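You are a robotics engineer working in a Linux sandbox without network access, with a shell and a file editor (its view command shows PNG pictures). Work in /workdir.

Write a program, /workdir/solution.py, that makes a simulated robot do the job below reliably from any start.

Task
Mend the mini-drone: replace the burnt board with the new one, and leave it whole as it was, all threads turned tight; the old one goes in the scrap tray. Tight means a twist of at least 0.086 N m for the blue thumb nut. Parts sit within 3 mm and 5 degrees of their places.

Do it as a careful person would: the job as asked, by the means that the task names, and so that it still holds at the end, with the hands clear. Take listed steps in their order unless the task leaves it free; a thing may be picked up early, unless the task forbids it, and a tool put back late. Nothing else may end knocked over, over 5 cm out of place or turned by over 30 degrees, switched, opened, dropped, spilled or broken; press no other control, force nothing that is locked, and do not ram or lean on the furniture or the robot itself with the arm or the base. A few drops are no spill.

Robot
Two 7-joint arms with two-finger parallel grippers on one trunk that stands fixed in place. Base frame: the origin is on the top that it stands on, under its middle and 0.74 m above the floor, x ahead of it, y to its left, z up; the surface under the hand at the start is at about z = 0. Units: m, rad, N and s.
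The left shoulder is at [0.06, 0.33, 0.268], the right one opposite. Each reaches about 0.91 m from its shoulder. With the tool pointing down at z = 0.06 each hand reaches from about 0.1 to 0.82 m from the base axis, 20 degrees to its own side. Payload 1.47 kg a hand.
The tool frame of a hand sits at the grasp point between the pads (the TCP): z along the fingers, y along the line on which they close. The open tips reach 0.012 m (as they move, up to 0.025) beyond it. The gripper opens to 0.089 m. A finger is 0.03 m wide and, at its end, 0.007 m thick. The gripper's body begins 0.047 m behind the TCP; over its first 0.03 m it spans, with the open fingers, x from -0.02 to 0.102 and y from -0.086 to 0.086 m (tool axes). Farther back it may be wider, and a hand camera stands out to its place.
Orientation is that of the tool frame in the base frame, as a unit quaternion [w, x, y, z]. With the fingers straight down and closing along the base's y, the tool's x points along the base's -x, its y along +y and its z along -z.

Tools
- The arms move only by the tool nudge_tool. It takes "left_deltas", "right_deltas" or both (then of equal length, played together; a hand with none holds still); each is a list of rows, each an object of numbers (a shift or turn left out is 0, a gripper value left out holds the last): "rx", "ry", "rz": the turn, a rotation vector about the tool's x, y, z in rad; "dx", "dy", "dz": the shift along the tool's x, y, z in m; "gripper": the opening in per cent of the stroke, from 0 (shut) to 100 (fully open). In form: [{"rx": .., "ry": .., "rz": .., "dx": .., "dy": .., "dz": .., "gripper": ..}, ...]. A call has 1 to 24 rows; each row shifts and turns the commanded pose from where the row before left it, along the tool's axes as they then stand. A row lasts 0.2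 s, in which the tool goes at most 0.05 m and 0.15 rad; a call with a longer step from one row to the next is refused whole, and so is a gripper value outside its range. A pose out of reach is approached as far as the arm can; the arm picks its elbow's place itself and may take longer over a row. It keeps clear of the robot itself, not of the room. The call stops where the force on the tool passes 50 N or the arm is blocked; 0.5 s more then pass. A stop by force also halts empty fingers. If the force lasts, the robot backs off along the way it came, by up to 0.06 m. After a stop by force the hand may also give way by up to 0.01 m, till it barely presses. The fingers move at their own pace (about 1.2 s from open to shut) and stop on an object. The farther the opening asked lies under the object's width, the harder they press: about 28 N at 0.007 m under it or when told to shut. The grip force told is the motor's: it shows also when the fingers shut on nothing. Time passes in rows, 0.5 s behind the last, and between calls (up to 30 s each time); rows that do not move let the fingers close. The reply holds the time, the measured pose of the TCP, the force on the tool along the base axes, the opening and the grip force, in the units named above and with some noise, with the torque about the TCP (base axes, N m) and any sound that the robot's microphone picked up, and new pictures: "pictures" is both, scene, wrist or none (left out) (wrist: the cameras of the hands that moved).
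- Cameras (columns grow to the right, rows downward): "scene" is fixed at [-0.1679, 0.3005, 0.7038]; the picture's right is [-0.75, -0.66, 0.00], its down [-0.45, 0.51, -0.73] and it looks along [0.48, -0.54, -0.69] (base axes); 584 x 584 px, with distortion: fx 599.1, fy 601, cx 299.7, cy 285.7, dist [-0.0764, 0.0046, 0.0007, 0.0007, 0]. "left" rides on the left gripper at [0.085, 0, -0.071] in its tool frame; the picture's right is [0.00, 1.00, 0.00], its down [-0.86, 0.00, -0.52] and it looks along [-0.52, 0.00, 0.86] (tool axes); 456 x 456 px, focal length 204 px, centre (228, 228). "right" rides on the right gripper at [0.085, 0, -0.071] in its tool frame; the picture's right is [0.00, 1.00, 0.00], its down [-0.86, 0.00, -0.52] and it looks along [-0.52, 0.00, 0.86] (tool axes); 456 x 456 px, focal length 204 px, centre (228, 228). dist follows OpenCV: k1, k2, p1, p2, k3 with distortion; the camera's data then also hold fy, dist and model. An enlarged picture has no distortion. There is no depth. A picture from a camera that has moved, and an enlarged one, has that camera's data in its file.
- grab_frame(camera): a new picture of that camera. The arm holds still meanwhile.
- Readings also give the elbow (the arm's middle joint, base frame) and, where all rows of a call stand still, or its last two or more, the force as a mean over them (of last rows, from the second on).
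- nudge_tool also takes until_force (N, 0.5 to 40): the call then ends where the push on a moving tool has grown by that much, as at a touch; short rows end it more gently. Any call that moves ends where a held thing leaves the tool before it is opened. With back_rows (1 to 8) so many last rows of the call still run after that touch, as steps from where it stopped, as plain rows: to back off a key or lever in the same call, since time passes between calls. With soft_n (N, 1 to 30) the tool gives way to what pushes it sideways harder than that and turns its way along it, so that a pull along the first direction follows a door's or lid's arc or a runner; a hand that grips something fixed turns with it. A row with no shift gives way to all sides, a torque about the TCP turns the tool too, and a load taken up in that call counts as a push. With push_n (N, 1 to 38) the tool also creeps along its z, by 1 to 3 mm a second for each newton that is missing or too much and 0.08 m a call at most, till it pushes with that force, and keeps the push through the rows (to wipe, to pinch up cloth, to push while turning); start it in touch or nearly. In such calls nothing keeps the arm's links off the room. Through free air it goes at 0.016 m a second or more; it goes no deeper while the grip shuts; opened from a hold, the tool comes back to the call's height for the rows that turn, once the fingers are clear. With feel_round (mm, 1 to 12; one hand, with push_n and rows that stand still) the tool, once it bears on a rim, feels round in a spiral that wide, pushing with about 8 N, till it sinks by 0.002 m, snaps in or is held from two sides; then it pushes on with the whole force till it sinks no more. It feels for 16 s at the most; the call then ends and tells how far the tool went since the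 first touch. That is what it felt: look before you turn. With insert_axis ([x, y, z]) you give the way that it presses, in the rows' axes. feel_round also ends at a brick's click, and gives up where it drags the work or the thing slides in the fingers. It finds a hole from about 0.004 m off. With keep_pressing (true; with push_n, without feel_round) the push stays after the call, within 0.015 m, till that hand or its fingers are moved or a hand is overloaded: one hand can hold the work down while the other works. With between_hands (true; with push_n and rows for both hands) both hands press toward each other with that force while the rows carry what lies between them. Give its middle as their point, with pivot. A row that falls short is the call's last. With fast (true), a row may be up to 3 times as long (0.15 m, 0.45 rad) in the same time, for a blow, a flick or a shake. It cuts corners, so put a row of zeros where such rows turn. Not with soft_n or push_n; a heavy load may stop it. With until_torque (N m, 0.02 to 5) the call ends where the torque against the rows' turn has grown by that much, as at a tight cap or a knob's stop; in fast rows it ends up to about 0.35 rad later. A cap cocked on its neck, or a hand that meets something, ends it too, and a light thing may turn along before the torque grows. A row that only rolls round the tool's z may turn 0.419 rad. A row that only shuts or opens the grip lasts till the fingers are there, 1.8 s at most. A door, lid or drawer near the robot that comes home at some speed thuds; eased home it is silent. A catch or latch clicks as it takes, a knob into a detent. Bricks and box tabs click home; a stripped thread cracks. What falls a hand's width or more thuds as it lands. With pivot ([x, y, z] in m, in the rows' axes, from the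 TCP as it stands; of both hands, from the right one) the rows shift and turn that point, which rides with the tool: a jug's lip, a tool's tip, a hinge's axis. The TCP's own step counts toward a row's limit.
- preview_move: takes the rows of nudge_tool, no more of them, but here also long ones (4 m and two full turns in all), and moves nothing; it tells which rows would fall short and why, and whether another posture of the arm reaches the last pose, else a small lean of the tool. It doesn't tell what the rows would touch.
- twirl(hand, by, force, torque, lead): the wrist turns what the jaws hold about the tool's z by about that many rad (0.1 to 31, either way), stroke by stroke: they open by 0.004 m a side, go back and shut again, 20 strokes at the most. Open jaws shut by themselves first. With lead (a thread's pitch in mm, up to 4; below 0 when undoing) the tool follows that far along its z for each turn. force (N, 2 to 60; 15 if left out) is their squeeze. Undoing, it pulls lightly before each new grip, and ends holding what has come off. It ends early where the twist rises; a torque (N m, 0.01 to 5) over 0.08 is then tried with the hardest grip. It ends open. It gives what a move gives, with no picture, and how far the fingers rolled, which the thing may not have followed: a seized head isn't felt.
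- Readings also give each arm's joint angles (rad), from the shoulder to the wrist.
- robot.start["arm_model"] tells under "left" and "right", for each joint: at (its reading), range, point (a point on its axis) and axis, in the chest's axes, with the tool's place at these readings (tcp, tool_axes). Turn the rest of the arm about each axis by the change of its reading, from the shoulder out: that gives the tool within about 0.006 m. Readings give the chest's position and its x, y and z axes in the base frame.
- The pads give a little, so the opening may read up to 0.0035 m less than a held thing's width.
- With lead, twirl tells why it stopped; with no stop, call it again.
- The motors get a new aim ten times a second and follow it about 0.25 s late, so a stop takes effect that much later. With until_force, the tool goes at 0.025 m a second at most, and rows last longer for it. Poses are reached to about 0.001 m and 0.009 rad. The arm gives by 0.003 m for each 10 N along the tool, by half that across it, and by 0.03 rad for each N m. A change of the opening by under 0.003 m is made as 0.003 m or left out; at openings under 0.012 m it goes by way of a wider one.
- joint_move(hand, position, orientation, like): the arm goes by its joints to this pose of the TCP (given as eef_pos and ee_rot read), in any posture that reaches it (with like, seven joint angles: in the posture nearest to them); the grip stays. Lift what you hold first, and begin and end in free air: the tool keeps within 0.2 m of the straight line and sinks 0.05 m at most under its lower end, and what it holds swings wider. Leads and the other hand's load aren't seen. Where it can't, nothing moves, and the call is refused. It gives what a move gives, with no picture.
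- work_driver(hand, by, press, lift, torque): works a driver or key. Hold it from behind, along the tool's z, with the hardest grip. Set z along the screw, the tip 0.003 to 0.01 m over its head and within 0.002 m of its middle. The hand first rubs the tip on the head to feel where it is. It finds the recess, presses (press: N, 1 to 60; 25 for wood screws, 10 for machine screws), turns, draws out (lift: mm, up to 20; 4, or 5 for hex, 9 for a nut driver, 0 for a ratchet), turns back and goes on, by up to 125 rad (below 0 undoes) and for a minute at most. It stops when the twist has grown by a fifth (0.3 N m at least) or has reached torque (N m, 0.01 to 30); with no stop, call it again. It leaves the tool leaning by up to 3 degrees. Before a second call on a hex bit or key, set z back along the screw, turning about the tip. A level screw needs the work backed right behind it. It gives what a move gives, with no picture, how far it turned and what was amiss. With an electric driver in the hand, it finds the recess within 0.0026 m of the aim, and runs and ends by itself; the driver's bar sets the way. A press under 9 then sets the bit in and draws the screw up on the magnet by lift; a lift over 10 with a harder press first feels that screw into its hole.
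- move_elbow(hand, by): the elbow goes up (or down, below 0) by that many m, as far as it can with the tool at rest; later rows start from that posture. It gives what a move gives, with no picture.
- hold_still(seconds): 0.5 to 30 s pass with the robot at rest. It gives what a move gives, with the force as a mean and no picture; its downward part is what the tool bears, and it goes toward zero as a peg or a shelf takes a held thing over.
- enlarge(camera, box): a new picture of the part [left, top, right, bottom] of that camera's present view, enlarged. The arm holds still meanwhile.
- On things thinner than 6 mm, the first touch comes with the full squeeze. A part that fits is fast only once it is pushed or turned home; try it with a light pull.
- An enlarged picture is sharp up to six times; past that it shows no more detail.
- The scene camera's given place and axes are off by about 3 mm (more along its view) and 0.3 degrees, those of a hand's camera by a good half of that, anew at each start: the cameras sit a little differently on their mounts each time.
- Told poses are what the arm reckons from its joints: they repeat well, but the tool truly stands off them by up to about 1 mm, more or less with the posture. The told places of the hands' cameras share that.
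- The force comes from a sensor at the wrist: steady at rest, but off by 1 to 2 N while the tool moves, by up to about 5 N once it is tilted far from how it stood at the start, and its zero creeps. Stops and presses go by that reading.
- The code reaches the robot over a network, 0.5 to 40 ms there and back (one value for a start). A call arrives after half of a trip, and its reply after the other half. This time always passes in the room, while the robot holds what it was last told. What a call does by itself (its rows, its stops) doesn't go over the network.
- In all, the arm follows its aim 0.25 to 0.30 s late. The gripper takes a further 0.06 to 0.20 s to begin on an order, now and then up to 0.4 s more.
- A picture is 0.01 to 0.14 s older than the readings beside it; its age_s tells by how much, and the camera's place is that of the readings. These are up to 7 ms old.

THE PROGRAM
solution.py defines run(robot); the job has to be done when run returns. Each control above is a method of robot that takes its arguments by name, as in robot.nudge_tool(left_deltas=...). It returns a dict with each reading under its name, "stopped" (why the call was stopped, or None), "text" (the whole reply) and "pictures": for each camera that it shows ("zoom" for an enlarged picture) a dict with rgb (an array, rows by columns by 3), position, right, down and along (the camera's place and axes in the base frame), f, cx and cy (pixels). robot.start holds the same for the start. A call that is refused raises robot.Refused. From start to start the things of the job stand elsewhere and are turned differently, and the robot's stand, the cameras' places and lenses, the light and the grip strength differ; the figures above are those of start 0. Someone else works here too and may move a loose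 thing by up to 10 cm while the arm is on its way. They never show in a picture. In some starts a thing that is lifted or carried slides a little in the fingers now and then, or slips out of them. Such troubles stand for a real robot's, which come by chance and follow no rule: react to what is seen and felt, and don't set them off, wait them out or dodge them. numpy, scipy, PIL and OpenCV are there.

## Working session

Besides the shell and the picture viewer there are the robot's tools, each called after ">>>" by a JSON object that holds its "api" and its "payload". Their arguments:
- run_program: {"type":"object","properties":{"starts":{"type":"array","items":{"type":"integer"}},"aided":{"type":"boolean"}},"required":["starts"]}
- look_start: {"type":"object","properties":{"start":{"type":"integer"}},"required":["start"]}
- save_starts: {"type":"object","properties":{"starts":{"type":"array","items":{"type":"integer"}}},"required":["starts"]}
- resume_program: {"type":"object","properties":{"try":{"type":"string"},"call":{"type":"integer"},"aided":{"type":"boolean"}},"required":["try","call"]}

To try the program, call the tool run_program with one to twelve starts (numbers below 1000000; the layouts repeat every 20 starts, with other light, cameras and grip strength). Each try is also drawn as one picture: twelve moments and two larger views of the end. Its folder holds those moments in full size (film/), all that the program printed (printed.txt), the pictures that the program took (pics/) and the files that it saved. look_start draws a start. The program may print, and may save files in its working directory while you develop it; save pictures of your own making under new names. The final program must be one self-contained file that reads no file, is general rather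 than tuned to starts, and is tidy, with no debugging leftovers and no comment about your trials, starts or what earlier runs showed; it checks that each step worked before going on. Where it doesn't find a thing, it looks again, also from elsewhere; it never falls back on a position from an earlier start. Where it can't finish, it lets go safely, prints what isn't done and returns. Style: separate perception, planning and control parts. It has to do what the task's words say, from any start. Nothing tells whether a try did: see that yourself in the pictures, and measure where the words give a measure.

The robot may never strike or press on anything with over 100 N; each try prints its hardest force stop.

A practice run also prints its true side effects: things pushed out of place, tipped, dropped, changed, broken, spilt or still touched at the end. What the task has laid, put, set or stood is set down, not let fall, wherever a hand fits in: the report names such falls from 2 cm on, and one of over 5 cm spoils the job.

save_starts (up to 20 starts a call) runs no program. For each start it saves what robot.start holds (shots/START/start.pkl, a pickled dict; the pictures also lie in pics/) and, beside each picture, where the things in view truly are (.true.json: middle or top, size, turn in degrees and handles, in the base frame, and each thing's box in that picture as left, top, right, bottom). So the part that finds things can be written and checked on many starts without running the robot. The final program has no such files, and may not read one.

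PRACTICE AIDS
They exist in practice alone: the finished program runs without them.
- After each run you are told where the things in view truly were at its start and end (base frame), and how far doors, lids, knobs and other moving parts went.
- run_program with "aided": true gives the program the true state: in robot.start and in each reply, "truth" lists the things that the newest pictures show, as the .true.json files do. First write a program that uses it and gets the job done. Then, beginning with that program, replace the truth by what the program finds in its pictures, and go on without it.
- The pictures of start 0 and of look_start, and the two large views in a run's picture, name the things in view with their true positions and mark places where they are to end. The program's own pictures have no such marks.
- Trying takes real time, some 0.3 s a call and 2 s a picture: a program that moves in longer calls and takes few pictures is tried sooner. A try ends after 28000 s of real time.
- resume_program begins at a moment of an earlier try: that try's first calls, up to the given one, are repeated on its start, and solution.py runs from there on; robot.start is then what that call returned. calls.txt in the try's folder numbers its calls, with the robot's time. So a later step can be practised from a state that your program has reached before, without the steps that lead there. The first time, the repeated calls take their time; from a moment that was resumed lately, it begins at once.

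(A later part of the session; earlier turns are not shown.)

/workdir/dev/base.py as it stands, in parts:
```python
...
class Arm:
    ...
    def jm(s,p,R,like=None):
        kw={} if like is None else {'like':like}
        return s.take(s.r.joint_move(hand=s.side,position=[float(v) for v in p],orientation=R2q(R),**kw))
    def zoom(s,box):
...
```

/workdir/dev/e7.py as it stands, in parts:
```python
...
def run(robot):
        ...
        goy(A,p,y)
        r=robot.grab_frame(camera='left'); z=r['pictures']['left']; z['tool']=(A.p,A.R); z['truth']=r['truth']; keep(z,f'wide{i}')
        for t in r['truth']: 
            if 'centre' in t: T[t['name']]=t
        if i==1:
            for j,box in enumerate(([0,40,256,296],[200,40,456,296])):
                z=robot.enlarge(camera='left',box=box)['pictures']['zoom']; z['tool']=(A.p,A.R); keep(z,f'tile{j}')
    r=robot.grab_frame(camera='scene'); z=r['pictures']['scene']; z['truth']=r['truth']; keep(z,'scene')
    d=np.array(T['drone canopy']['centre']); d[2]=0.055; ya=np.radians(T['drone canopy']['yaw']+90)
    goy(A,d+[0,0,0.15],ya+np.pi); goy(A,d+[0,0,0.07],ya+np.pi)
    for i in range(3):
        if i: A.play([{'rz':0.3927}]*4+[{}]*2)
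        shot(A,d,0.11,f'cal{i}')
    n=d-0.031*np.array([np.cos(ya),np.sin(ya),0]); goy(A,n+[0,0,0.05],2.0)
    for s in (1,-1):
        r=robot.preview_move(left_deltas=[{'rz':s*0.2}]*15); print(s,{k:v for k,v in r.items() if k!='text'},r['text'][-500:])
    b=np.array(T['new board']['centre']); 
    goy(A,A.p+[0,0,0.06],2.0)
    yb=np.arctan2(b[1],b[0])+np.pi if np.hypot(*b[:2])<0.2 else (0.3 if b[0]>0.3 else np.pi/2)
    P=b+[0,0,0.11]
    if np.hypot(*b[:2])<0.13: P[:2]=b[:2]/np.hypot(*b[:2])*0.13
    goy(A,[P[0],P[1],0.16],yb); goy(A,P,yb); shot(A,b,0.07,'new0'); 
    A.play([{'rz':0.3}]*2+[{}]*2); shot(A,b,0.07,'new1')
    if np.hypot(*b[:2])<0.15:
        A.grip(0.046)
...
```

View /workdir/view/a.png

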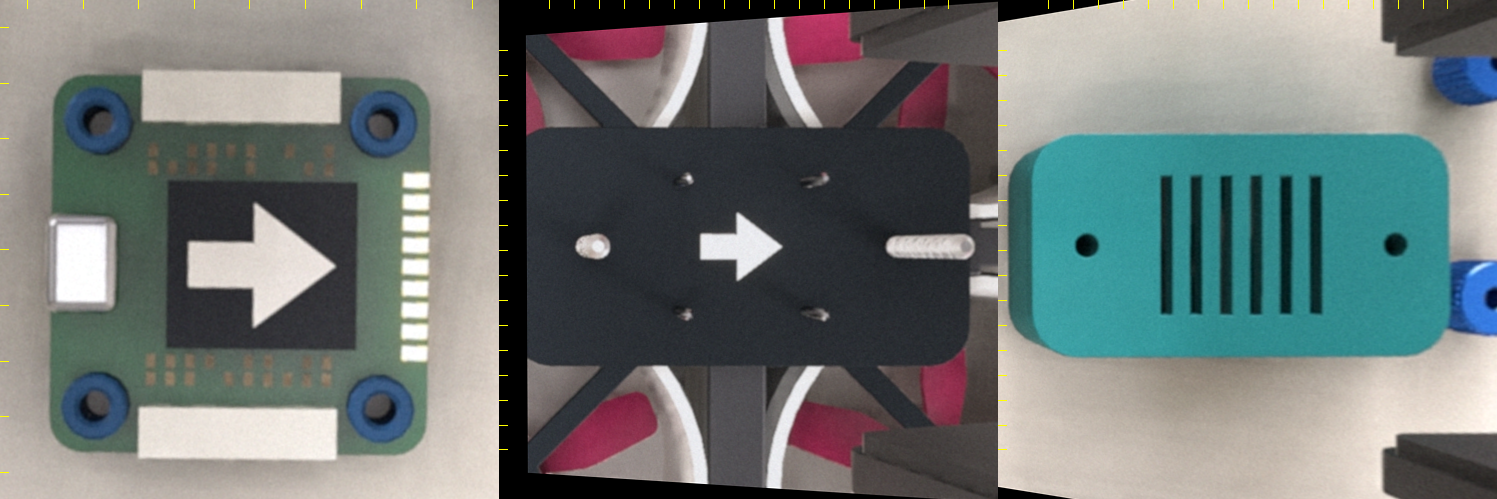

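```bash
mkdir -p /workdir/src; cd /workdir; cat > src/00_head.py <<'EOF'
"""Mend the mini-drone: swap its burnt board for the new one and close it up again.

The left hand does the work; the right arm is only moved out of its way.

Parts of this file:
  geometry    rigid poses as 4 x 4 matrices
  models      shapes and sizes of the parts
  perception  colour maps of the table, and edge fits of the models in close pictures
  planning    arm postures, free places on the table and grasps
  control     guarded moves, grips and screwing strokes
  job         the steps of the repair, each one checked before the next
"""
import re

import cv2
import numpy as np
from scipy.spatial.transform import Rotation

MM = 1e-3


class Trouble(Exception):
    """A step can't be finished."""


# ======================================================================================
# Geometry
# ======================================================================================

def turn(vector):
    return Rotation.from_rotvec(vector).as_matrix()


def turn_vector(matrix):
    return Rotation.from_matrix(matrix[:3, :3]).as_rotvec()


def pose(place=(0, 0, 0), axes=np.eye(3)):
    out = np.eye(4)
    out[:3, :3], out[:3, 3] = axes, place
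    return out


def level(place, yaw):
    return pose(place, turn([0, 0, yaw]))


def inverse(frame):
    return np.linalg.inv(frame)


def carry(frame, points):
    return np.asarray(points, float) @ frame[:3, :3].T + frame[:3, 3]


def shifted(frame, by):
    return pose(frame[:3, 3] + by, frame[:3, :3])


def wrap(angle):
    return (angle + np.pi) % (2 * np.pi) - np.pi


def heading(angle):
    return np.array([np.cos(angle), np.sin(angle), 0.0])


def yaw_of(frame):
    return np.arctan2(frame[1, 0], frame[0, 0])


def tilt_of(frame):
    return np.arccos(np.clip(frame[2, 2], -1, 1))


def flat_gap(a, b):
    return float(np.hypot(a[0] - b[0], a[1] - b[1]))


FINGERS_DOWN = np.diag([-1.0, 1.0, -1.0])


def tool_pose(place, yaw):
    """Fingers straight down; the hand camera stands behind the TCP and looks toward yaw."""
    return pose(place, turn([0, 0, yaw]) @ FINGERS_DOWN)


def tool_yaw(frame):
    return np.arctan2(-frame[0, 1], frame[1, 1])

EOF
cat > src/10_models.py <<'EOF'

# ======================================================================================
# Models (millimetres; origin in the middle of the underside, x toward the drone's nose)
# ======================================================================================

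PLATE_Z = 0.033           # the drone's top plate above the table
STUD_X = 0.031            # the two studs, from the drone's middle
STUD_HEIGHT = 0.028
PAD_HEIGHT = 0.008
TRAY_FLOOR = 0.004
THREAD_LEAD = 0.0007 / (2 * np.pi)      # per radian

# Mixes of red, green and blue that are high on one side of an edge and low on the other.
LIGHT, TEAL, BLUE, GOLD = range(4)
MIXES = np.array([[0.33, 0.34, 0.33], [-1.0, 1.4, -0.4], [0.0, -1.0, 1.0], [0.7, 0.3, -0.6]], np.float32)


def rectangle(x0, x1, y0, y1):
    return np.array([[x0, y0], [x1, y0], [x1, y1], [x0, y1]], float)


def disc(x, y, radius, corners=24):
    angle = np.arange(corners) * 2 * np.pi / corners
    return np.c_[x + radius * np.cos(angle), y + radius * np.sin(angle)]


def rounded(half_x, half_y, radius):
    arcs = []
    for quarter, (sx, sy) in enumerate([(1, 1), (-1, 1), (-1, -1), (1, -1)]):
        angle = (quarter + np.linspace(0, 1, 7)) * np.pi / 2
        arcs.append(np.c_[sx * (half_x - radius) + radius * np.cos(angle),
                          sy * (half_y - radius) + radius * np.sin(angle)])
    return np.vstack(arcs)


def arrow(tail, neck, tip, shaft, head):
    return np.array([[tail, -shaft], [neck, -shaft], [neck, -head], [tip, 0],
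                     [neck, head], [neck, shaft], [tail, shaft]], float)


class Model:
    """The edges of a part that a camera can find, and a plain painting of it from above.

    Each edge sample has a place, a tangent with the higher value of its colour mix on the
    left, and may be seen only from eyes that face (+1) or don't face (-1) its wall.
    """

    def __init__(self, name, size):
        self.name, self.size = name, np.array(size) * MM
        self.samples, self.posts, self.paints = [], [], []

    def edge(self, outline, z, mix, step=1.5, hole=False, facing=0):
        for a, b in zip(outline, np.roll(outline, -1, axis=0)):
            length = np.linalg.norm(b - a)
            count = max(1, int(length / step))
            along = (b - a) / length
            for point in a + np.outer((np.arange(count) + 0.5) / count, b - a):
                self.samples.append([*(point * MM), z * MM, *(-along if hole else along), 0, mix, facing])

    def wall(self, outline, bottom, top, mix, step=1.5):
        """The silhouette of an upright prism."""
        self.edge(outline, top, mix, step, facing=-1)
        self.edge(outline, bottom, mix, step, facing=1)

    def post(self, x, y, radius, bottom, top, mix):
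        """The two sides of an upright cylinder."""
        self.posts.append((np.array([x, y]) * MM, radius * MM, np.arange(bottom, top, 1.0) * MM, mix))

    def paint(self, outline, colour):
        self.paints.append((outline * MM, colour))

    def edges_from(self, eye):
        """Places, tangents and mixes of the edges that an eye (in the part's frame) sees."""
        rows = np.array(self.samples).reshape(-1, 8)
        sight = eye - rows[:, :3]
        faces = (rows[:, 4] * sight[:, 0] - rows[:, 3] * sight[:, 1]) / np.linalg.norm(sight, axis=1)
        rows = [rows[(rows[:, 7] == 0) | (rows[:, 7] * faces > 0.03)]]
        for middle, radius, heights, mix in self.posts:
            toward = eye[:2] - middle
            if np.linalg.norm(toward) > 0.25 * eye[2]:
                side = np.array([-toward[1], toward[0]]) / np.linalg.norm(toward)
                rows += [[[*(middle + sign * radius * side), z, 0, 0, sign, mix, 0] for z in heights]
                         for sign in (1, -1)]
        rows = np.vstack(rows)
        return rows[:, :3], rows[:, 3:6], rows[:, 6].astype(int)

    def picture(self, yaw, grain):
        """The painting turned by yaw, at grain metres a pixel, and its mask."""
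        fine = 4
        half = int(max(np.linalg.norm(outline, axis=1).max() for outline, _ in self.paints) / grain) + 1
        canvas = np.zeros(((2 * half + 1) * fine,) * 2 + (4,), np.uint8)
        for outline, colour in self.paints:
            points = (outline @ turn([0, 0, yaw])[:2, :2].T / grain + half + 0.5) * fine - 0.5
            cv2.fillPoly(canvas, [np.round(points).astype(np.int32)], (*colour, 255))
        canvas = cv2.resize(canvas, (2 * half + 1,) * 2, interpolation=cv2.INTER_AREA).astype(np.float32)
        return canvas[..., :3], (canvas[..., 3] > 250).astype(np.float32)


def board_model(D):
    board = Model("board", (34, 34, 9))
    board.paint(rounded(17, 17, 3.5), (25, 70, 45))
    board.paint(rectangle(-6.5, 10.5, -7.5, 7.5), (30, 30, 36))
    board.paint(rectangle(-17, -11.2, -4.3, 4.3), (130, 130, 130))
    mark = arrow(D['tail'], D['neck'], D['tip'], D['shaft'], D['head'])
    board.paint(mark, (195, 190, 180))
    board.edge(mark, D['za'], LIGHT, step=0.8)
    for side in (1, -1):
        socket = rectangle(-D['sx'], D['sx'], *sorted((side * D['sy0'], side * D['sy1'])))
        board.paint(socket, (185, 180, 165))
        board.wall(socket, D['zp'], D['zs'], LIGHT)
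        for end in (1, -1):
            board.paint(disc(end * 12.75, side * 12.75, 3), (25, 55, 95))
            board.edge(disc(end * D['g'], side * D['g'], D['gr'], 16), D['zg'], BLUE, facing=-1)
            board.edge(disc(end * D['g'], side * D['g'], D['gh'], 10), D['zg'], BLUE, hole=True)
    board.paint(rectangle(14.6, 17, -8.5, 8.5), (140, 125, 50))
    for y in np.arange(-4, 5) * D['pp']:
        board.edge(rectangle(D['p0'], D['p1'], y - D['pw'], y + D['pw']), D['zp'], GOLD, step=2)
    return board


def canopy_model(D):
    canopy = Model("canopy", (84, 45, 20))
    canopy.wall(rounded(D['cx'], D['cy'], D['cr']), 0, 20, TEAL, step=3)
    for x in np.arange(-2.5, 3) * D['pitch']:
        canopy.edge(rectangle(x - D['sw'], x + D['sw'], -D['sl'], D['sl']), 20, TEAL, step=3, hole=True)
    return canopy


def nut_model(D):
    nut = Model("nut", (16, 16, 12))
    nut.wall(disc(0, 0, D['nr'], 48), D['n0'], D['n1'], BLUE)
    nut.post(0, 0, D['nr'], 2, 11, BLUE)
    return nut


def plate_model(D):
    plate = Model("plate", (91, 48, 28))
    plate.paint(rectangle(-20, 20, -20, 20), (40, 42, 50))
    mark = arrow(D['ptail'], D['pneck'], D['ptip'], D['pshaft'], D['phead'])
    plate.paint(mark, (220, 220, 220))
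    plate.edge(mark, 0, LIGHT, step=0.8)
    for end in (1, -1):
        plate.post(end * D['stud'], 0, D['sr'], 3, 25, LIGHT)
    return plate

EOF
cat > src/20_fit.py <<'EOF'

# ======================================================================================
# Perception: pictures and edge fits
# ======================================================================================

class View:
    """A picture with its camera; mount is the correction of the told camera, in its own axes."""

    def __init__(self, picture, mount=np.zeros(6)):
        self.rgb = np.asarray(picture["rgb"], np.float32)
        axes = np.array([picture["right"], picture["down"], picture["along"]], float).T
        self.told = pose(picture["position"], Rotation.from_matrix(axes).as_matrix())
        self.focal = np.array([picture["f"], picture.get("fy", picture["f"])])
        self.centre = np.array([picture["cx"], picture["cy"]]) - 0.5
        self.bend = picture.get("dist", (0, 0))[:2]
        self.mixed = cv2.GaussianBlur(self.rgb @ MIXES.T, (0, 0), 1.0)
        self.correct(mount)

    def correct(self, mount):
        self.mount = np.array(mount, float)
        self.camera = self.told @ pose(mount[:3], turn(mount[3:]))
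        self.eye = self.camera[:3, 3]

    def project(self, points):
        local = (points - self.eye) @ self.camera[:3, :3]
        flat = local[..., :2] / np.maximum(local[..., 2:], 1e-3)
        spread = np.minimum((flat ** 2).sum(-1, keepdims=True), 1.0)
        return flat * (1 + self.bend[0] * spread + self.bend[1] * spread ** 2) * self.focal + self.centre

    def grain_at(self, point):
        """Metres a pixel at that point."""
        return float((point - self.eye) @ self.camera[:3, 2] / self.focal[0])

    def inside(self, pixels, margin=2):
        return np.all((pixels > margin) & (pixels < np.array(self.rgb.shape[1::-1]) - 1 - margin), axis=-1)


def find_edges(view, model, frame, reach):
    """Look across each model edge, up to reach metres to either side, for the picture's edge.

    Gives the samples in view, their normals in the picture, where along the normal
    the edge lies, and whether one was found.
    """
    points, tangents, mixes = model.edges_from(carry(inverse(frame), view.eye))
    pixels = view.project(carry(frame, points))
    shown = view.inside(pixels)
    points, tangents, mixes, pixels = points[shown], tangents[shown], mixes[shown], pixels[shown]
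    if len(points) == 0:
        return points, pixels, np.zeros(0), np.zeros(0, bool)
    along = view.project(carry(frame, points + 1e-4 * tangents)) - pixels
    along /= np.linalg.norm(along, axis=1, keepdims=True) + 1e-12
    outward = np.c_[-along[:, 1], along[:, 0]]
    span = max(2.0, reach / view.grain_at(frame[:3, 3]))
    offsets = np.arange(-np.ceil(span) - 2, np.ceil(span) + 2.1, 0.5)
    grid = (pixels[:, None] + offsets[None, :, None] * outward[:, None]).astype(np.float32)
    rows = np.arange(len(points))
    profile = cv2.remap(view.mixed, grid[..., 0], grid[..., 1], cv2.INTER_LINEAR,
                        borderMode=cv2.BORDER_REPLICATE)[rows, :, mixes]
    fall, offsets = profile[:, :-4] - profile[:, 4:], offsets[2:-2]
    peak = (fall[:, 1:-1] >= fall[:, :-2]) & (fall[:, 1:-1] > fall[:, 2:])
    best = 1 + np.argmax(peak * fall[:, 1:-1] * np.exp(-0.5 * (offsets[1:-1] / span) ** 2), axis=1)
    before, top, after = fall[rows, best - 1], fall[rows, best], fall[rows, best + 1]
    found = peak[rows, best - 1] & (top > 4)
    for mix in set(mixes):
        found[mixes == mix] &= top[mixes == mix] > 0.2 * np.percentile(top[mixes == mix], 80)
    offset = offsets[best] + 0.25 * (after - before) / np.maximum(2 * top - before - after, 1e-6) * found
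    return points, outward, (pixels * outward).sum(1) + offset, found


def edge_misses(view, frame, edges):
    """How far, in metres, the found edges lie from the model's."""
    points, outward, where, _ = edges
    return (where - (view.project(carry(frame, points)) * outward).sum(1)) * view.grain_at(frame[:3, 3])


def support(views, model, frame):
    """The share of the model's edges that the pictures bear out."""
    hits = []
    for view in views:
        edges = find_edges(view, model, frame, 0.8 * MM)
        near = max(0.25 * MM, 0.7 * view.grain_at(frame[:3, 3]))
        hits.append(edges[3] & (np.abs(edge_misses(view, frame, edges)) < near))
    hits = np.concatenate(hits)
    return hits.sum() / max(len(hits), 30)


FREE = np.array([0.02, 0.02, 0.01, 0.5, 0.5, 0.5])         # how far a fit may stray from its guess:
LYING = np.array([0.02, 0.02, 0.001, 2e-4, 2e-4, 0.5])     # x, y, z, and turns about them
AT_HEIGHT = np.array([0.02, 0.02, 2e-5, 2e-4, 2e-4, 0.5])
MOUNT_SLACK = np.array([0.002, 0.002, 0.002, 0.003, 0.003, 0.003])


def fit(views, model, guess, slack=FREE, reach=2.5 * MM, with_mount=False):
    """Move the model from its guess till its edges lie on those in the pictures.

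    With with_mount the hand camera's mount is corrected too. Gives the pose and its support.
    """
    def apply(values):
        if with_mount:
            for view in views:
                view.correct(values[6:])
        return pose(guess[:3, 3] + values[:3], turn(values[3:6]) @ guess[:3, :3])

    def misses(values):
        frame = apply(values)
        return np.concatenate([edge_misses(view, frame, found)[found[3]] for view, found in zip(views, edges)])

    values = np.r_[np.zeros(6), views[0].mount] if with_mount else np.zeros(6)
    slack = np.r_[slack, MOUNT_SLACK] if with_mount else slack
    for span in np.geomspace(reach, 0.5 * MM, 7):
        edges = [find_edges(view, model, apply(values), span) for view in views]
        if sum(found[3].sum() for found in edges) < 12:
            return apply(values), 0.0
        for _ in range(3):
            miss = misses(values)
            slope = np.array([misses(values + step) - miss for step in 1e-6 * np.eye(len(values))]).T / 1e-6
            weight = 1 / (1 + (miss / (0.3 * span)) ** 2) ** 2 / (0.6 * span) ** 2
            values = values - np.linalg.solve(slope.T @ (weight[:, None] * slope) + np.diag(slack ** -2.0),
                                              slope.T @ (weight * miss) + values / slack ** 2)
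    frame = apply(values)
    return frame, support(views, model, frame)

EOF
cat > /tmp/dims.py <<'EOF'
import pickle,sys
for f in ('00_head','10_models','20_fit'): exec(open(f'src/{f}.py').read())
np.set_printoptions(precision=2,suppress=True,linewidth=170)
D=dict(tail=-4.6,neck=1.3,tip=8.7,shaft=2.1,head=5.7,za=6.5,sx=9,sy0=12.5,sy1=17,zp=4.8,zs=8,g=12.75,gr=3,gh=1.5,zg=9,pp=1.95,p0=14.6,p1=17,pw=0.7,
 cx=42,cy=22.5,cr=8.5,pitch=6,sw=1.2,sl=14,nr=8,n0=0,n1=12,ptail=-8.2,pneck=-0.8,ptip=8.4,pshaft=2.6,phead=6.9,stud=31,sr=2)
L=lambda f:pickle.load(open(f,'rb'))
def T(p,name):
    return [t for t in p['truth'] if t['name']==name and 'centre' in t]
def draw(view,model,frame):
    im=cv2.resize(view.rgb,None,fx=2,fy=2,interpolation=cv2.INTER_CUBIC).clip(0,255).astype('u1')
    e=find_edges(view,model,frame,0.8*MM); m=edge_misses(view,frame,e)
    for p,ok,mm in zip(view.project(carry(frame,e[0])),e[3],m):
        cv2.circle(im,tuple(np.round((p+0.5)*2-0.5).astype(int)),2,(0,255,0) if ok and abs(mm)<0.25e-3 else (255,0,0),-1)
    return im
if __name__=='__main__':
  for s in (1,3,4,5,9,13):
    ps=[L(f'runs/009_start{s}/cal{i}.pkl') for i in range(3)]
    for p in ps[:1]:
        tp,tR=p['tool']; print('told mount',1000*tR.T@(p['position']-tp),np.degrees(np.arctan2(*(tR.T@p['along'])[[0,2]])))
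    t=T(L(f'runs/009_start{s}/wide1.pkl'),'drone canopy')[0]
    g=level([*t['centre'][:2],0.033],np.radians(t['yaw']+90)); vs=[View(p) for p in ps]; M=canopy_model(D)
    F,q=fit(vs,M,g,LYING,reach=3*MM,with_mount=True); 
    print(s,round(q,2),(F[:3,3]-g[:3,3])*1000,np.degrees(yaw_of(F)-yaw_of(g)).round(2),vs[0].mount*1000,[ (np.median(np.abs(edge_misses(v,F,find_edges(v,M,F,.8*MM))))*1000).round(3) for v in vs])
    print('    single',[np.r_[(lambda f:np.r_[(f[:3,3]-F[:3,3])*1000,np.degrees(tilt_of(f))])(fit([v],M,F,FREE,1*MM)[0])] for v in vs])
  cv2.imwrite('view/a.png',np.hstack([draw(v,M,F) for v in vs[:2]])[::2,::2,::-1])
EOF
python3 /tmp/dims.py
```

```text
told mount [ 85.27   0.01 -70.49] -31.20613364671649
1 0.98 [0.79 0.48 0.23] -0.34 [ 1.6   1.13  1.04 -0.58  1.02  0.22] [np.float64(0.086), np.float64(0.068), np.float64(0.089)]
    single [array([0.06, 0.03, 0.02, 0.05]), array([ 0.01,  0.13, -0.2 ,  0.44]), array([-0.01, -0.08,  0.09,  0.18])]
told mount [ 85.34  -0.03 -70.39] -31.208293820422405
3 0.97 [-0.52  0.47  0.01] 0.18 [ 0.63 -1.47 -1.32  0.06  0.49  0.02] [np.float64(0.052), np.float64(0.096), np.float64(0.061)]
    single [array([0.24, 0.03, 0.29, 0.2 ]), array([-0.05,  0.16, -0.08,  0.03]), array([-0.04, -0.1 , -0.05,  0.24])]
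told mount [ 85.06  -0.16 -70.27] -31.191063529212244
4 0.87 [ 0.12  0.06 -0.39] 0.04 [ 1.08  0.37 -1.31  0.35  0.02 -0.19] [np.float64(0.05), np.float64(0.055), np.float64(0.086)]
    single [array([0.16, 0.02, 0.2 , 0.11]), array([-0.08,  0.02,  0.01,  0.15]), array([ 0.01, -0.31, -0.06,  0.1 ])]
told mount [ 84.81   0.26 -70.74] -31.11001645437721
5 0.9 [ 0.46  0.83 -0.47] 0.19 [-0.67 -1.19 -2.9  -1.57 -0.62 -0.24] [np.float64(0.068), np.float64(0.1), np.float64(0.068)]
    single [array([ 0.27, -0.06,  0.37,  0.2 ]), array([-0.08,  0.11, -0.22,  0.26]), array([-0.04,  0.1 , -0.03,  0.43])]
told mount [ 85.09   0.14 -70.38] -31.09236132552255
9 0.95 [-0.19 -0.24 -0.03] -0.34 [ 1.2  -0.17 -0.27  2.5   0.45  0.04] [np.float64(0.051), np.float64(0.1), np.float64(0.06)]
    single [array([ 0.2 , -0.04,  0.24,  0.18]), array([-0.05,  0.18, -0.13,  0.11]), array([ 0.09, -0.09, -0.08,  0.26])]
told mount [ 85.39   0.62 -70.63] -31.114495060491656
13 0.83 [-0.13 -0.51  0.46] -0.22 [ 0.61 -0.04  2.    0.05  0.81  0.46] [np.float64(0.07), np.float64(0.105), np.float64(0.119)]
    single [array([0.17, 0.01, 0.11, 0.21]), array([-0.12,  0.44, -0.22,  0.13]), array([ 0.18, -0.22, -0.16,  0.05])]
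```

```bash
cd /workdir; sed -i 's/count = max(1, int(length \/ step))/count = max(1, int(length \/ step + 0.01))/' src/10_models.py; cat > /tmp/dims2.py <<'EOF'
__name__='x'
exec(open('/tmp/dims.py').read())
mk={'canopy':canopy_model,'board':board_model,'nut':nut_model,'plate':plate_model}
groups=[] # (start, kind, views, pose, slack)
def V(f): return View(L(f))
for s in (1,3,4,5,9,13):
    w=L(f'runs/009_start{s}/wide1.pkl'); t=T(w,'drone canopy')[0]
    g=level([*t['centre'][:2],0.033],np.radians(t['yaw']+90)); vs=[V(f'runs/009_start{s}/cal{i}.pkl') for i in range(3)]
    F,q=fit(vs,mk['canopy'](D),g,LYING,reach=3*MM,with_mount=True); groups.append([s,'canopy',vs,F])
    for e in (1,-1): groups.append([s,'nut',vs,fit(vs,mk['nut'](D),F@pose([e*0.031,0,0.02]),LYING)[0]])
    t=T(w,'new board')[0]
    if t['tilt']==0:
        v2=[View(L(f'runs/009_start{s}/new{i}.pkl'),vs[0].mount) for i in range(2)]
        F,q=fit(v2,mk['board'](D),level([*t['centre'][:2],t['foot_top_z'][0]],np.radians(t['yaw']-90)),LYING,reach=2*MM); print(s,q); groups.append([s,'board',v2,F])
vs=[V(f'runs/007_start0/can{i}.pkl') for i in range(3)]
F,q=fit(vs,mk['canopy'](D),level([.204,-.108,.033],np.radians(26)),LYING,reach=3*MM,with_mount=True); groups.append([0,'canopy',vs,F]); m0=vs[0].mount; print(m0*1000,q)
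def add(kind,files,g):
    v=[View(L(f),m0) for f in files]; F,q=fit(v,mk[kind](D),g,LYING,reach=2*MM); print(kind,q,F[:3,3]*1000); groups.append([0,kind,v,F])
add('plate',[f'runs/008_start0/bare{i}.pkl' for i in range(4)],level([.204,-.108,.033],np.radians(206)))
add('board',[f'runs/008_start0/new{i}.pkl' for i in range(4)],level([.353,-.087,0],np.radians(22)))
add('board',[f'runs/007_start0/burnt{i}.pkl' for i in range(3)],level([.204,-.108,.033],np.radians(206)))
add('canopy',['runs/008_start0/canpark.pkl'],level([.37,-.011,0],np.radians(90)))
keys=[k for k in D if k not in ('zg','g','stud')]
starts=sorted({g[0] for g in groups}); mounts={s:[g for g in groups if g[0]==s][0][2][0].mount.copy() for s in starts}
nk=len(keys); n=nk+6*len(starts)+6*len(groups)
for it in range(5):
    H=np.zeros((n,n)); b=np.zeros(n); tot=[]
    for gi,(s,kind,vs,F) in enumerate(groups):
        M=mk[kind](D)
        Ms={k:mk[kind]({**D,k:D[k]+1e-3}) for k in keys}
        for v in vs:
            v.correct(mounts[s]); e=find_edges(v,M,F,0.8*MM); ok=e[3]; r=edge_misses(v,F,e); J=np.zeros((len(r),n))
            eye=carry(inverse(F),v.eye); shown=v.inside(v.project(carry(F,M.edges_from(eye)[0])))
            for ki,k in enumerate(keys):
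                P=Ms[k].edges_from(eye)[0]
                if len(P)==len(shown): J[:,ki]=(edge_misses(v,F,(P[shown],)+e[1:])-r)/1e-6
            for j in range(6):
                d=1e-6*np.eye(6)[j]
                J[:,nk+6*len(starts)+6*gi+j]=(edge_misses(v,pose(F[:3,3]+d[:3],turn(d[3:])@F[:3,:3]),e)-r)/1e-6
                v.correct(mounts[s]+d); J[:,nk+6*starts.index(s)+j]=(edge_misses(v,F,e)-r)/1e-6; v.correct(mounts[s])
            w=ok/(1+(r/0.25e-3)**2)**2/(0.3e-3)**2
            H+=J.T@(w[:,None]*J); b+=J.T@(w*r); tot.append(np.abs(r[ok]))
    pr=np.r_[np.full(nk,2e-3),np.tile(MOUNT_SLACK,len(starts)),np.tile([.02,.02,.001,2e-4,2e-4,.5],len(groups))]
    b[nk:nk+6*len(starts)]+=np.concatenate([mounts[s] for s in starts])/pr[nk:nk+6*len(starts)]**2
    x=-np.linalg.solve(H+np.diag(pr**-2.),b)
    for ki,k in enumerate(keys): D[k]+=x[ki]*1000
    for i,s in enumerate(starts): mounts[s]=mounts[s]+x[nk+6*i:nk+6*i+6]
    for gi,g in enumerate(groups):
        d=x[nk+6*len(starts)+6*gi:][:6]; g[3]=pose(g[3][:3,3]+d[:3],turn(d[3:])@g[3][:3,:3])
    print(it,np.median(np.concatenate(tot))*1000)
print({k:round(float(v),2) for k,v in D.items()})
for s,kind,vs,F in groups: print(s,kind,F[:3,3]*1000,round(support(vs,mk[kind](D),F),2),end=' | ')
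print(); [print(s,m*1000) for s,m in mounts.items()]
pick=[(1,0),(-4,0),(-3,0)]
cv2.imwrite('view/a.png',cv2.resize(np.hstack([draw(groups[a][2][b],mk[groups[a][1]](D),groups[a][3]) for a,b in pick]),None,fx=.55,fy=.55,interpolation=cv2.INTER_AREA)[...,::-1])
EOF
time python3 /tmp/dims2.py
```

```text
3 0.625
5 0.6142857142857143
13 0.5985748218527316
[-0.55  1.18  0.28 -0.84 -0.49 -0.14] 0.8349673202614379
plate 0.7032374100719424 [ 204.06 -107.68   33.22]
board 0.5930232558139535 [352.9  -87.15  -0.13]
board 0.49691358024691357 [ 203.52 -107.63   32.95]
canopy 0.9754901960784313 [369.68 -10.22  -1.06]
0 0.09615667252115254
1 0.08391868208054086
2 0.07182628322924953
3 0.0698442011485423
4 0.0695547978546432
{'tail': -4.63, 'neck': 1.2, 'tip': 8.72, 'shaft': 2.08, 'head': 5.77, 'za': 8.13, 'sx': 8.82, 'sy0': 12.8, 'sy1': 17.28, 'zp': 5.01, 'zs': 8.91, 'g': 12.75, 'gr': 3.0, 'gh': 1.42, 'zg': 9.0, 'pp': 1.98, 'p0': 14.77, 'p1': 17.19, 'pw': 0.66, 'cx': 42.08, 'cy': 22.55, 'cr': 8.96, 'pitch': 6.0, 'sw': 1.19, 'sl': 14.03, 'nr': 8.06, 'n0': 3.72, 'n1': 11.15, 'ptail': -8.24, 'pneck': -1.02, 'ptip': 8.36, 'pshaft': 2.61, 'phead': 7.2, 'stud': 31.0, 'sr': 2.14}
1 canopy [ 185.8  -178.52   33.46] 0.98 | 1 nut [ 216.91 -179.83   53.64] 0.98 | 1 nut [ 154.73 -177.28   53.64] 0.97 | 3 canopy [ 237.47 -116.53   32.91] 0.98 | 3 nut [ 268.57 -117.05   53.1 ] 0.97 | 3 nut [ 206.42 -116.09   53.31] 0.97 | 3 board [201.64 120.93   7.5 ] 0.96 | 4 canopy [ 189.08 -147.03   31.24] 0.89 | 4 nut [ 220.16 -147.04   51.48] 0.89 | 4 nut [ 157.97 -147.14   51.62] 0.9 | 5 canopy [ 212.44 -161.17   31.67] 0.92 | 5 nut [ 243.28 -165.4    51.8 ] 0.98 | 5 nut [ 181.67 -156.95   51.75] 0.89 | 5 board [ 458.47 -168.23   -1.5 ] 0.95 | 9 canopy [ 207.81 -162.25   32.41] 0.97 | 9 nut [ 238.52 -157.     52.64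] 0.98 | 9 nut [ 177.16 -167.47   52.65] 0.95 | 13 canopy [ 190.86 -119.58   33.74] 0.86 | 13 nut [ 221.3  -113.27   53.99] 0.86 | 13 nut [ 160.47 -125.86   54.15] 0.85 | 13 board [272.64 135.74   8.48] 0.95 | 0 canopy [ 203.63 -107.72   32.57] 0.84 | 0 plate [ 203.99 -107.64   32.95] 0.93 | 0 board [353.04 -87.25  -0.5 ] 0.98 | 0 board [ 203.61 -107.52   32.35] 0.79 | 0 canopy [369.81 -10.08  -1.59] 0.99 | 
0 [-0.65  1.12  0.51 -0.39 -0.82  1.46]
1 [ 1.63  1.43  0.71  0.47  0.83 -0.14]
3 [ 0.31 -1.61 -1.33 -0.45  2.43  1.44]
4 [ 1.4  -0.22 -0.26  1.13 -1.26 -0.81]
5 [-0.22 -1.45 -2.42 -0.55 -3.43 -1.88]
9 [ 1.24 -0.11  0.01  4.54  0.23 -0.15]
13 [0.14 0.25 1.55 0.87 4.09 3.13]
real	0m11.475s
user	0m20.963s
sys	0m0.284s
```

View /workdir/view/a.png

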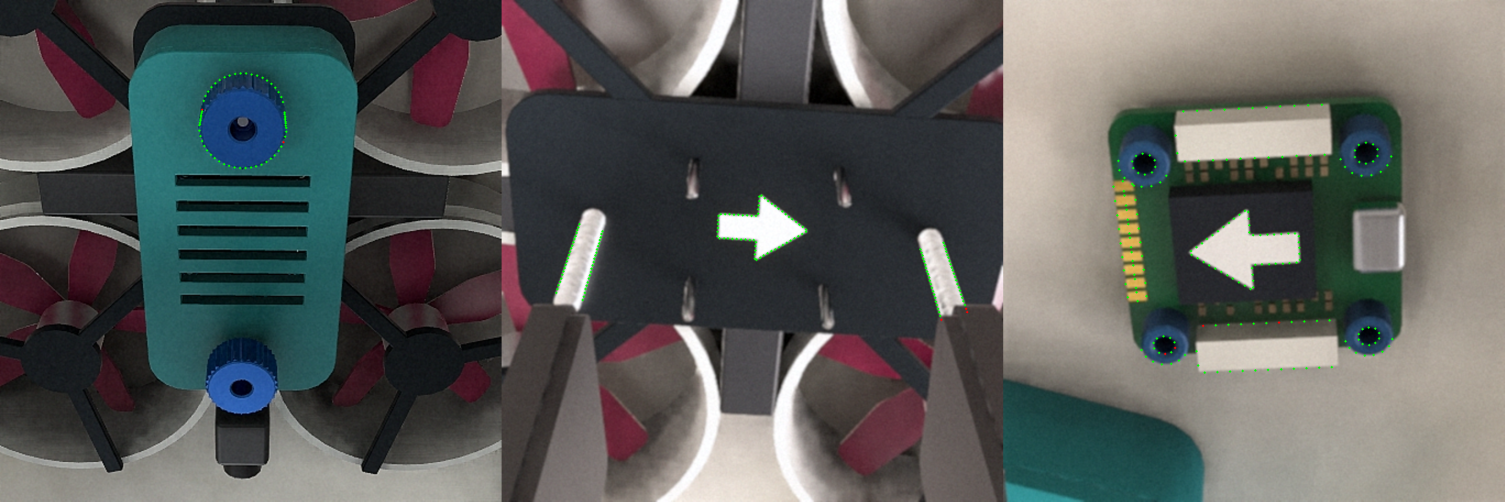

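```bash
cd /workdir
python3 - <<'EOF'
s=open('src/10_models.py').read()
s=s[:s.index('def board_model(D)')]+'''def board_model():
    board = Model("board", (34, 34, 9))
    board.paint(rounded(17, 17, 3.5), (25, 70, 45))
    board.paint(rectangle(-6.5, 10.5, -7.5, 7.5), (30, 30, 36))
    board.paint(rectangle(-17, -11.2, -4.3, 4.3), (130, 130, 130))
    board.paint(rectangle(14.6, 17, -8.5, 8.5), (140, 125, 50))
    mark = arrow(-4.63, 1.2, 8.72, 2.08, 5.77)
    board.paint(mark, (195, 190, 180))
    board.edge(mark, 7.9, LIGHT, step=0.8)
    for side in (1, -1):
        socket = rectangle(-8.82, 8.82, *sorted((side * 12.8, side * 17.28)))
        board.paint(socket, (185, 180, 165))
        board.wall(socket, 4.8, 8.7, LIGHT)
        for end in (1, -1):
            board.paint(disc(end * 12.75, side * 12.75, 3), (25, 55, 95))
            board.edge(disc(end * 12.75, side * 12.75, 3, 16), 8.8, BLUE, facing=-1)
            board.edge(disc(end * 12.75, side * 12.75, 1.42, 10), 8.8, BLUE, hole=True)
    for y in np.arange(-4, 5) * 1.98:
        board.edge(rectangle(14.77, 17.19, y - 0.66, y + 0.66), 4.8, GOLD, step=2)
    return board


def canopy_model():
    canopy = Model("canopy", (84, 45, 20))
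    canopy.wall(rounded(42.08, 22.55, 9), 0, 20, TEAL, step=3)
    for x in np.arange(-15, 16, 6):
        canopy.edge(rectangle(x - 1.2, x + 1.2, -14, 14), 20, TEAL, step=3, hole=True)
    return canopy


def nut_model():
    nut = Model("thumb nut", (16, 16, 12))
    nut.wall(disc(0, 0, 8.06, 48), 3.9, 11.35, BLUE)
    nut.post(0, 0, 8.06, 4.5, 11, BLUE)
    return nut


def plate_model(bare):
    """The drone's top plate with its studs; the arrow on it shows only while it is bare."""
    plate = Model("plate", (91, 48, 28))
    plate.edge(rounded(45.3, 24, 9), 0, LIGHT, step=3, hole=True, facing=-1)
    for end in (1, -1):
        plate.post(end * 31, 0, 2.14, 3, 25, LIGHT)
        plate.wall(disc(end * 31, 0, 2.1, 20), 0, 27, LIGHT)
    if bare:
        mark = arrow(-8.24, -1.02, 8.36, 2.61, 7.2)
        plate.paint(rectangle(-20, 20, -20, 20), (40, 42, 50))
        plate.paint(mark, (220, 220, 220))
        plate.edge(mark, 0.35, LIGHT, step=0.8)
    return plate


def drone_model():
    """The ducted frame as it looks from above, with or without what sits on its plate."""
    drone = Model("drone", (190, 190, 33))
    drone.paint(disc(0, 0, 70), (110, 105, 100))
    for x, y in rectangle(-48, 48, -48, 48):
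        drone.paint(disc(x, y, 52), (150, 145, 135))
    drone.paint(rectangle(-8, 8, -55, 55), (55, 55, 58))
    for x, y in rectangle(-48, 48, -48, 48):
        drone.paint(disc(x, y, 47), (175, 172, 168))
        drone.paint(disc(x, y, 43), (105, 92, 90))
        drone.paint(disc(x, y, 32), (95, 58, 68))
        drone.paint(disc(x, y, 12), (28, 28, 32))
    drone.paint(rounded(45, 24, 9), (32, 48, 52))
    return drone


BOARD, CANOPY, NUT, DRONE = board_model(), canopy_model(), nut_model(), drone_model()
PLATE, BARE_PLATE = plate_model(bare=False), plate_model(bare=True)

'''
open('src/10_models.py','w').write(s)
s=open('src/20_fit.py').read()
s=s.replace('''    def __init__(self, picture, mount=np.zeros(6)):
''','''    def __init__(self, picture, mount=np.zeros(6), in_the_way=()):
''').replace('''        self.correct(mount)

    def correct''','''        self.correct(mount)
        self.open = np.ones(self.rgb.shape[:2], np.uint8)
        for corners in in_the_way:
            cv2.fillConvexPoly(self.open, cv2.convexHull(self.project(corners).clip(-1e4, 1e4).astype(np.int32)), 0)

    def correct''').replace('''    """A picture with its camera; mount is the correction of the told camera, in its own axes."""''','''    """A picture with its camera.

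    mount corrects the told camera in its own axes; in_the_way lists the corners of boxes
    (the gripper and its load) that hide part of the picture.
    """''')
open('src/20_fit.py','w').write(s)
EOF
cat > src/30_table.py <<'EOF'

# ======================================================================================
# Perception: the table from above
# ======================================================================================

class Grid:
    """Square cells on a level plane; columns run along the base's x and rows along its y."""

    def __init__(self, x0, x1, y0, y1, grain):
        self.corner, self.grain = np.array([x0, y0]), grain
        self.x, self.y = np.meshgrid(np.arange(x0, x1, grain), np.arange(y0, y1, grain))

    def place(self, cell):
        return self.corner + np.asarray(cell) * self.grain

    def read(self, layer, points):
        cells = np.round((np.asarray(points)[..., :2] - self.corner) / self.grain).astype(int)
        return layer[cells[..., 1].clip(0, layer.shape[0] - 1), cells[..., 0].clip(0, layer.shape[1] - 1)]

    def near(self, point, radius):
        return np.hypot(self.x - point[0], self.y - point[1]) < radius

    def under(self, frame, half_x, half_y):
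        along, dx, dy = heading(yaw_of(frame)), self.x - frame[0, 3], self.y - frame[1, 3]
        return (np.abs(dx * along[0] + dy * along[1]) < half_x) & (np.abs(dy * along[0] - dx * along[1]) < half_y)

    def brush(self, width):
        return cv2.getStructuringElement(cv2.MORPH_ELLIPSE, (2 * round(width / self.grain / 2) + 1,) * 2)

    def depth_in(self, mask):
        return cv2.distanceTransform(mask.astype(np.uint8), cv2.DIST_L2, 5) * self.grain

    def flatten(self, view, z):
        """The picture laid onto the plane at height z, and the cells that it shows."""
        pixels = view.project(np.stack([self.x, self.y, np.full_like(self.x, z)], -1)).astype(np.float32)
        shrink = self.grain / view.grain_at(np.array([self.x.mean(), self.y.mean(), z]))
        rgb = cv2.GaussianBlur(view.rgb, (0, 0), 0.4 * shrink) if shrink > 1.5 else view.rgb
        rgb = cv2.remap(rgb, pixels[..., 0], pixels[..., 1], cv2.INTER_LINEAR, borderMode=cv2.BORDER_REPLICATE)
        shown = cv2.remap(view.open, pixels[..., 0], pixels[..., 1], cv2.INTER_NEAREST)
        return rgb, (shown > 0) & view.inside(pixels, 0)


TABLE = Grid(0.0, 0.58, -0.50, 0.28, 1.5 * MM)


def patch(point, half, grain=0.6 * MM):
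    return Grid(point[0] - half, point[0] + half, point[1] - half, point[1] + half, grain)


def coloured(rgb, name):
    red, green, blue = np.moveaxis(rgb + 3, -1, 0)
    if name == "teal":
        return (green > 1.7 * red) & (blue > 0.75 * green) & (blue < 1.3 * green) & (green > 30)
    if name == "blue":
        return (blue > 1.45 * green) & (blue > 2 * red) & (blue > 45)
    if name == "red":
        return (red > 1.9 * green) & (blue < 1.25 * green) & (red > 40)
    if name == "pink":
        return (red > 1.25 * green) & (red < 2.1 * green) & (blue > 1.03 * green) & (green > 45)
    return (red > 1.5 * green) & (green > 1.25 * blue) & (red > 28)         # scorched brown


def blobs(grid, view, z, colour, least, most, gaps=0.005):
    """Patches of that colour and area on the plane z, as level poses with x along their length."""
    rgb, shown = grid.flatten(view, z)
    mask = (coloured(cv2.GaussianBlur(rgb, (0, 0), 0.7), colour) & shown).astype(np.uint8)
    mask = cv2.morphologyEx(mask, cv2.MORPH_CLOSE, grid.brush(gaps))
    found = []
    for outline in cv2.findContours(mask, cv2.RETR_EXTERNAL, cv2.CHAIN_APPROX_NONE)[0]:
        area = (cv2.contourArea(cv2.convexHull(outline)) + len(outline) / 2) * grid.grain ** 2
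        if least < area < most:
            middle, (wide, high), angle = cv2.minAreaRect(outline)
            score = 1 - abs(np.log(area / np.sqrt(least * most))) / np.log(most / least)
            found.append((score, level([*grid.place(middle), z], np.radians(angle + 90 * (high > wide)))))
    return sorted(found, key=lambda item: -item[0])


def likenesses(grid, view, z, model, step, count, full_turn=2 * np.pi):
    """The places on the plane z that look most like the model's painting, with their scores."""
    rgb, shown = grid.flatten(view, z)
    best, best_yaw = np.full(shown.shape, -1.0), np.zeros(shown.shape)
    for yaw in np.arange(0, full_turn - 1e-6, step):
        painting, mask = model.picture(yaw, grid.grain)
        mean = (painting * mask[..., None]).sum((0, 1)) / mask.sum()
        pattern = (painting - mean) * mask[..., None]
        agree = sum(cv2.filter2D(rgb[..., c], -1, pattern[..., c]) for c in range(3))
        spread = cv2.filter2D((rgb ** 2).sum(-1), -1, mask) - (cv2.filter2D(rgb, -1, mask) ** 2).sum(-1) / mask.sum()
        score = agree / np.sqrt((pattern ** 2).sum() * (np.maximum(spread, 0) + 150 * mask.sum()))
        best_yaw[score > best] = yaw
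        best = np.maximum(best, score)
    best[~shown] = -1
    found = []
    for _ in range(count):
        row, column = np.unravel_index(np.argmax(best), best.shape)
        place = grid.place((column, row))
        found.append((best[row, column], level([*place, z], best_yaw[row, column])))
        best[grid.near(place, 0.6 * model.size[0])] = -1
    return found


def sightings(grid, view, model, z):
    """Where a part that stands at height z may be, best first, as (score, pose)."""
    coarse = grid.grain > 1 * MM
    if model is CANOPY:
        found = blobs(grid, view, z + 0.01, "teal", 0.0022, 0.0075)
    elif model is NUT:
        found = blobs(grid, view, z + 0.007, "blue", 0.00009, 0.0006, gaps=0.003)
    elif model is DRONE:
        found = likenesses(grid, view, z + 0.028, model, np.radians(7.5), 2, np.pi)
    elif model is BOARD:
        found = likenesses(grid, view, z + 0.007, model, np.radians(15 if coarse else 10), 4 if coarse else 2)
    else:
        found = likenesses(grid, view, z, model, np.radians(6), 1)
    return [(score, level([*frame[:2, 3], z], yaw_of(frame))) for score, frame in found if score > 0.3]


def agreed(per_view, gap=0.02):
    """Sightings of several views merged; those that several views share come first."""
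    merged = []
    for score, frame in sorted(sum(per_view, []), key=lambda item: -item[0]):
        same = [item for item in merged if flat_gap(item[1][:2, 3], frame[:2, 3]) < gap]
        if same:
            same[0][0] += score
        else:
            merged.append([score, frame])
    return sorted(merged, key=lambda item: -item[0])


def bare_table(views):
    """The cells that show plain table in every view that has them."""
    seen, taken = np.zeros((2,) + TABLE.x.shape, bool)
    for view in views:
        rgb, shown = TABLE.flatten(view, 0.0)
        rgb = cv2.GaussianBlur(rgb, (0, 0), 0.8) + 5
        light = rgb.mean(-1)
        tint = rgb / light[..., None]
        middle = shown & (TABLE.x < 0.4)
        if middle.sum() < 1000:
            continue
        stained = np.abs(tint - np.median(tint[middle], axis=0)).max(-1) > 0.11
        dark = light < 0.45 * np.median(light[middle])
        marked = np.abs(light / cv2.GaussianBlur(light, (0, 0), 2.5) - 1) > 0.055
        seen |= shown
        taken |= shown & (stained | dark | marked)
    taken = cv2.morphologyEx(taken.astype(np.uint8), cv2.MORPH_CLOSE, TABLE.brush(0.02))
    count, labels, stats, _ = cv2.connectedComponentsWithStats(taken)
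    specks = stats[:, cv2.CC_STAT_AREA] * TABLE.grain ** 2 < 3e-5
    return seen & ((taken == 0) | specks[labels])


def scorched_area(view, board):
    """Square metres of brown burn marks on a board."""
    grid = patch(board[:2, 3], 0.02, 0.3 * MM)
    rgb, shown = grid.flatten(view, board[2, 3] + 0.007)
    brown = coloured(cv2.GaussianBlur(rgb, (0, 0), 1.0), "brown") & shown & grid.under(board, 0.013, 0.015)
    return cv2.morphologyEx(brown.astype(np.uint8), cv2.MORPH_OPEN, grid.brush(1.2 * MM)).sum() * grid.grain ** 2

EOF
cat > /tmp/tt.py <<'EOF'
import pickle,sys,time,itertools
for f in ('00_head','10_models','20_fit','30_table'): exec(open(f'src/{f}.py').read())
np.set_printoptions(precision=1,suppress=True,linewidth=170)
L=lambda f:pickle.load(open(f,'rb'))
def box(x,y,z): return np.array(list(itertools.product(x,y,z)))
def way(p,w=0.089):
    T=pose(*p['tool']); return [carry(T,b) for b in (box((-.017,.017),(w/2-.002,w/2+.045),(-.05,.014)),box((-.017,.017),(-w/2+.002,-w/2-.045),(-.05,.014)),box((-.02,.035),(-.09,.09),(-.07,-.045)))]
ims=[]
for s in (1,3,4,5,9,13):
    ps=[L(f'runs/009_start{s}/wide{i}.pkl') for i in range(2)]; vs=[View(p,in_the_way=way(p)) for p in ps]
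    T={t['name']:t for t in ps[1]['truth']+ps[0]['truth'] if 'centre' in t}
    t0=time.time()
    for m,z,n in ((DRONE,0,'drone canopy'),(CANOPY,.033,'drone canopy'),(BOARD,0.003,'new board'),(NUT,.053,'drone canopy')):
        c=agreed([sightings(TABLE,v,m,z) for v in vs])
        print(s,m.name,[(round(float(sc),2),((F[:2,3]-T[n]['centre'][:2])*1000).round().tolist(),int(np.degrees(wrap(yaw_of(F)-np.radians(T[n]['yaw']-90))))) for sc,F in c[:3]])
    for col,z,n,a,b in (('red',.012,'scrap tray',.006,.02),('pink',.008,'spares pad',.004,.011)):
        c=agreed([blobs(TABLE,v,z,col,a,b) for v in vs]); print(s,n,[(round(float(sc),2),((F[:2,3]-T[n]['centre'][:2])*1000).round().tolist(),int(np.degrees(yaw_of(F))-T[n]['yaw'])%90) for sc,F in c[:3]],round(time.time()-t0,1))
    free=bare_table(vs); rgb,sh=TABLE.flatten(vs[1],0); rgb[~sh]*=0.5; rgb[~free]=rgb[~free]*0.6+[100,0,0]; ims.append(cv2.resize(rgb.clip(0,255).astype('u1'),None,fx=.62,fy=.62,interpolation=cv2.INTER_AREA))
    v=View(L(f'runs/009_start{s}/new0.pkl')); c=sightings(patch(T['new board']['centre'],.05),v,BOARD,0.003); print('   close',[(round(float(sc),2),((F[:2,3]-T['new board']['centre'][:2])*1000).round().tolist(),int(np.degrees(wrap(yaw_of(F)-np.radians(T['new board']['yaw']-90))))) for sc,F in c],scorched_area(v,c[0][1])*1e6)
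cv2.imwrite('view/a.png',np.hstack(ims)[::-1,:,::-1])
v=View(L('runs/007_start0/burnt2.pkl')); c=sightings(patch([.204,-.108],.05),v,BOARD,0.033); print(c[0][0],np.degrees(yaw_of(c[0][1])),scorched_area(v,c[0][1])*1e6)
for i in range(4):
    v=View(L(f'runs/008_start0/bare{i}.pkl'),np.array([-0.65,1.12,0.51,-0.39,-0.82,1.46])/1000); c=sightings(patch([.204,-.108],.05),v,BARE_PLATE,0.033); F,q=fit([v],BARE_PLATE,c[0][1],AT_HEIGHT); F2,q2=fit([v],PLATE,c[0][1],AT_HEIGHT); print(c[0][0],F[:3,3]*1000,np.degrees(yaw_of(F)),q,F2[:3,3]*1000,np.degrees(yaw_of(F2)),q2)
EOF
python3 /tmp/tt.py
```

```text
1 drone [(1.06, [1.0, 3.0], -178), (0.9, [-185.0, 168.0], -42)]
1 canopy [(1.78, [2.0, -2.0], 0)]
1 board [(1.4, [2.0, -1.0], 7), (0.5, [273.0, -167.0], -127), (0.5, [242.0, -62.0], -157)]
1 thumb nut [(1.92, [-30.0, -1.0], 1), (1.92, [32.0, 1.0], 1), (0.66, [368.0, 106.0], -114)]Traceback (most recent call last):
  File "/tmp/tt.py", line 17, in <module>
    c=agreed([blobs(TABLE,v,z,col,a,b) for v in vs]); print(s,n,[(round(float(sc),2),((F[:2,3]-T[n]['centre'][:2])*1000).round().tolist(),int(np.degrees(yaw_of(F))-T[n]['yaw'])%90) for sc,F in c[:3]],round(time.time()-t0,1))
                                                                                               ~^^^
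KeyError: 'scrap tray'
```

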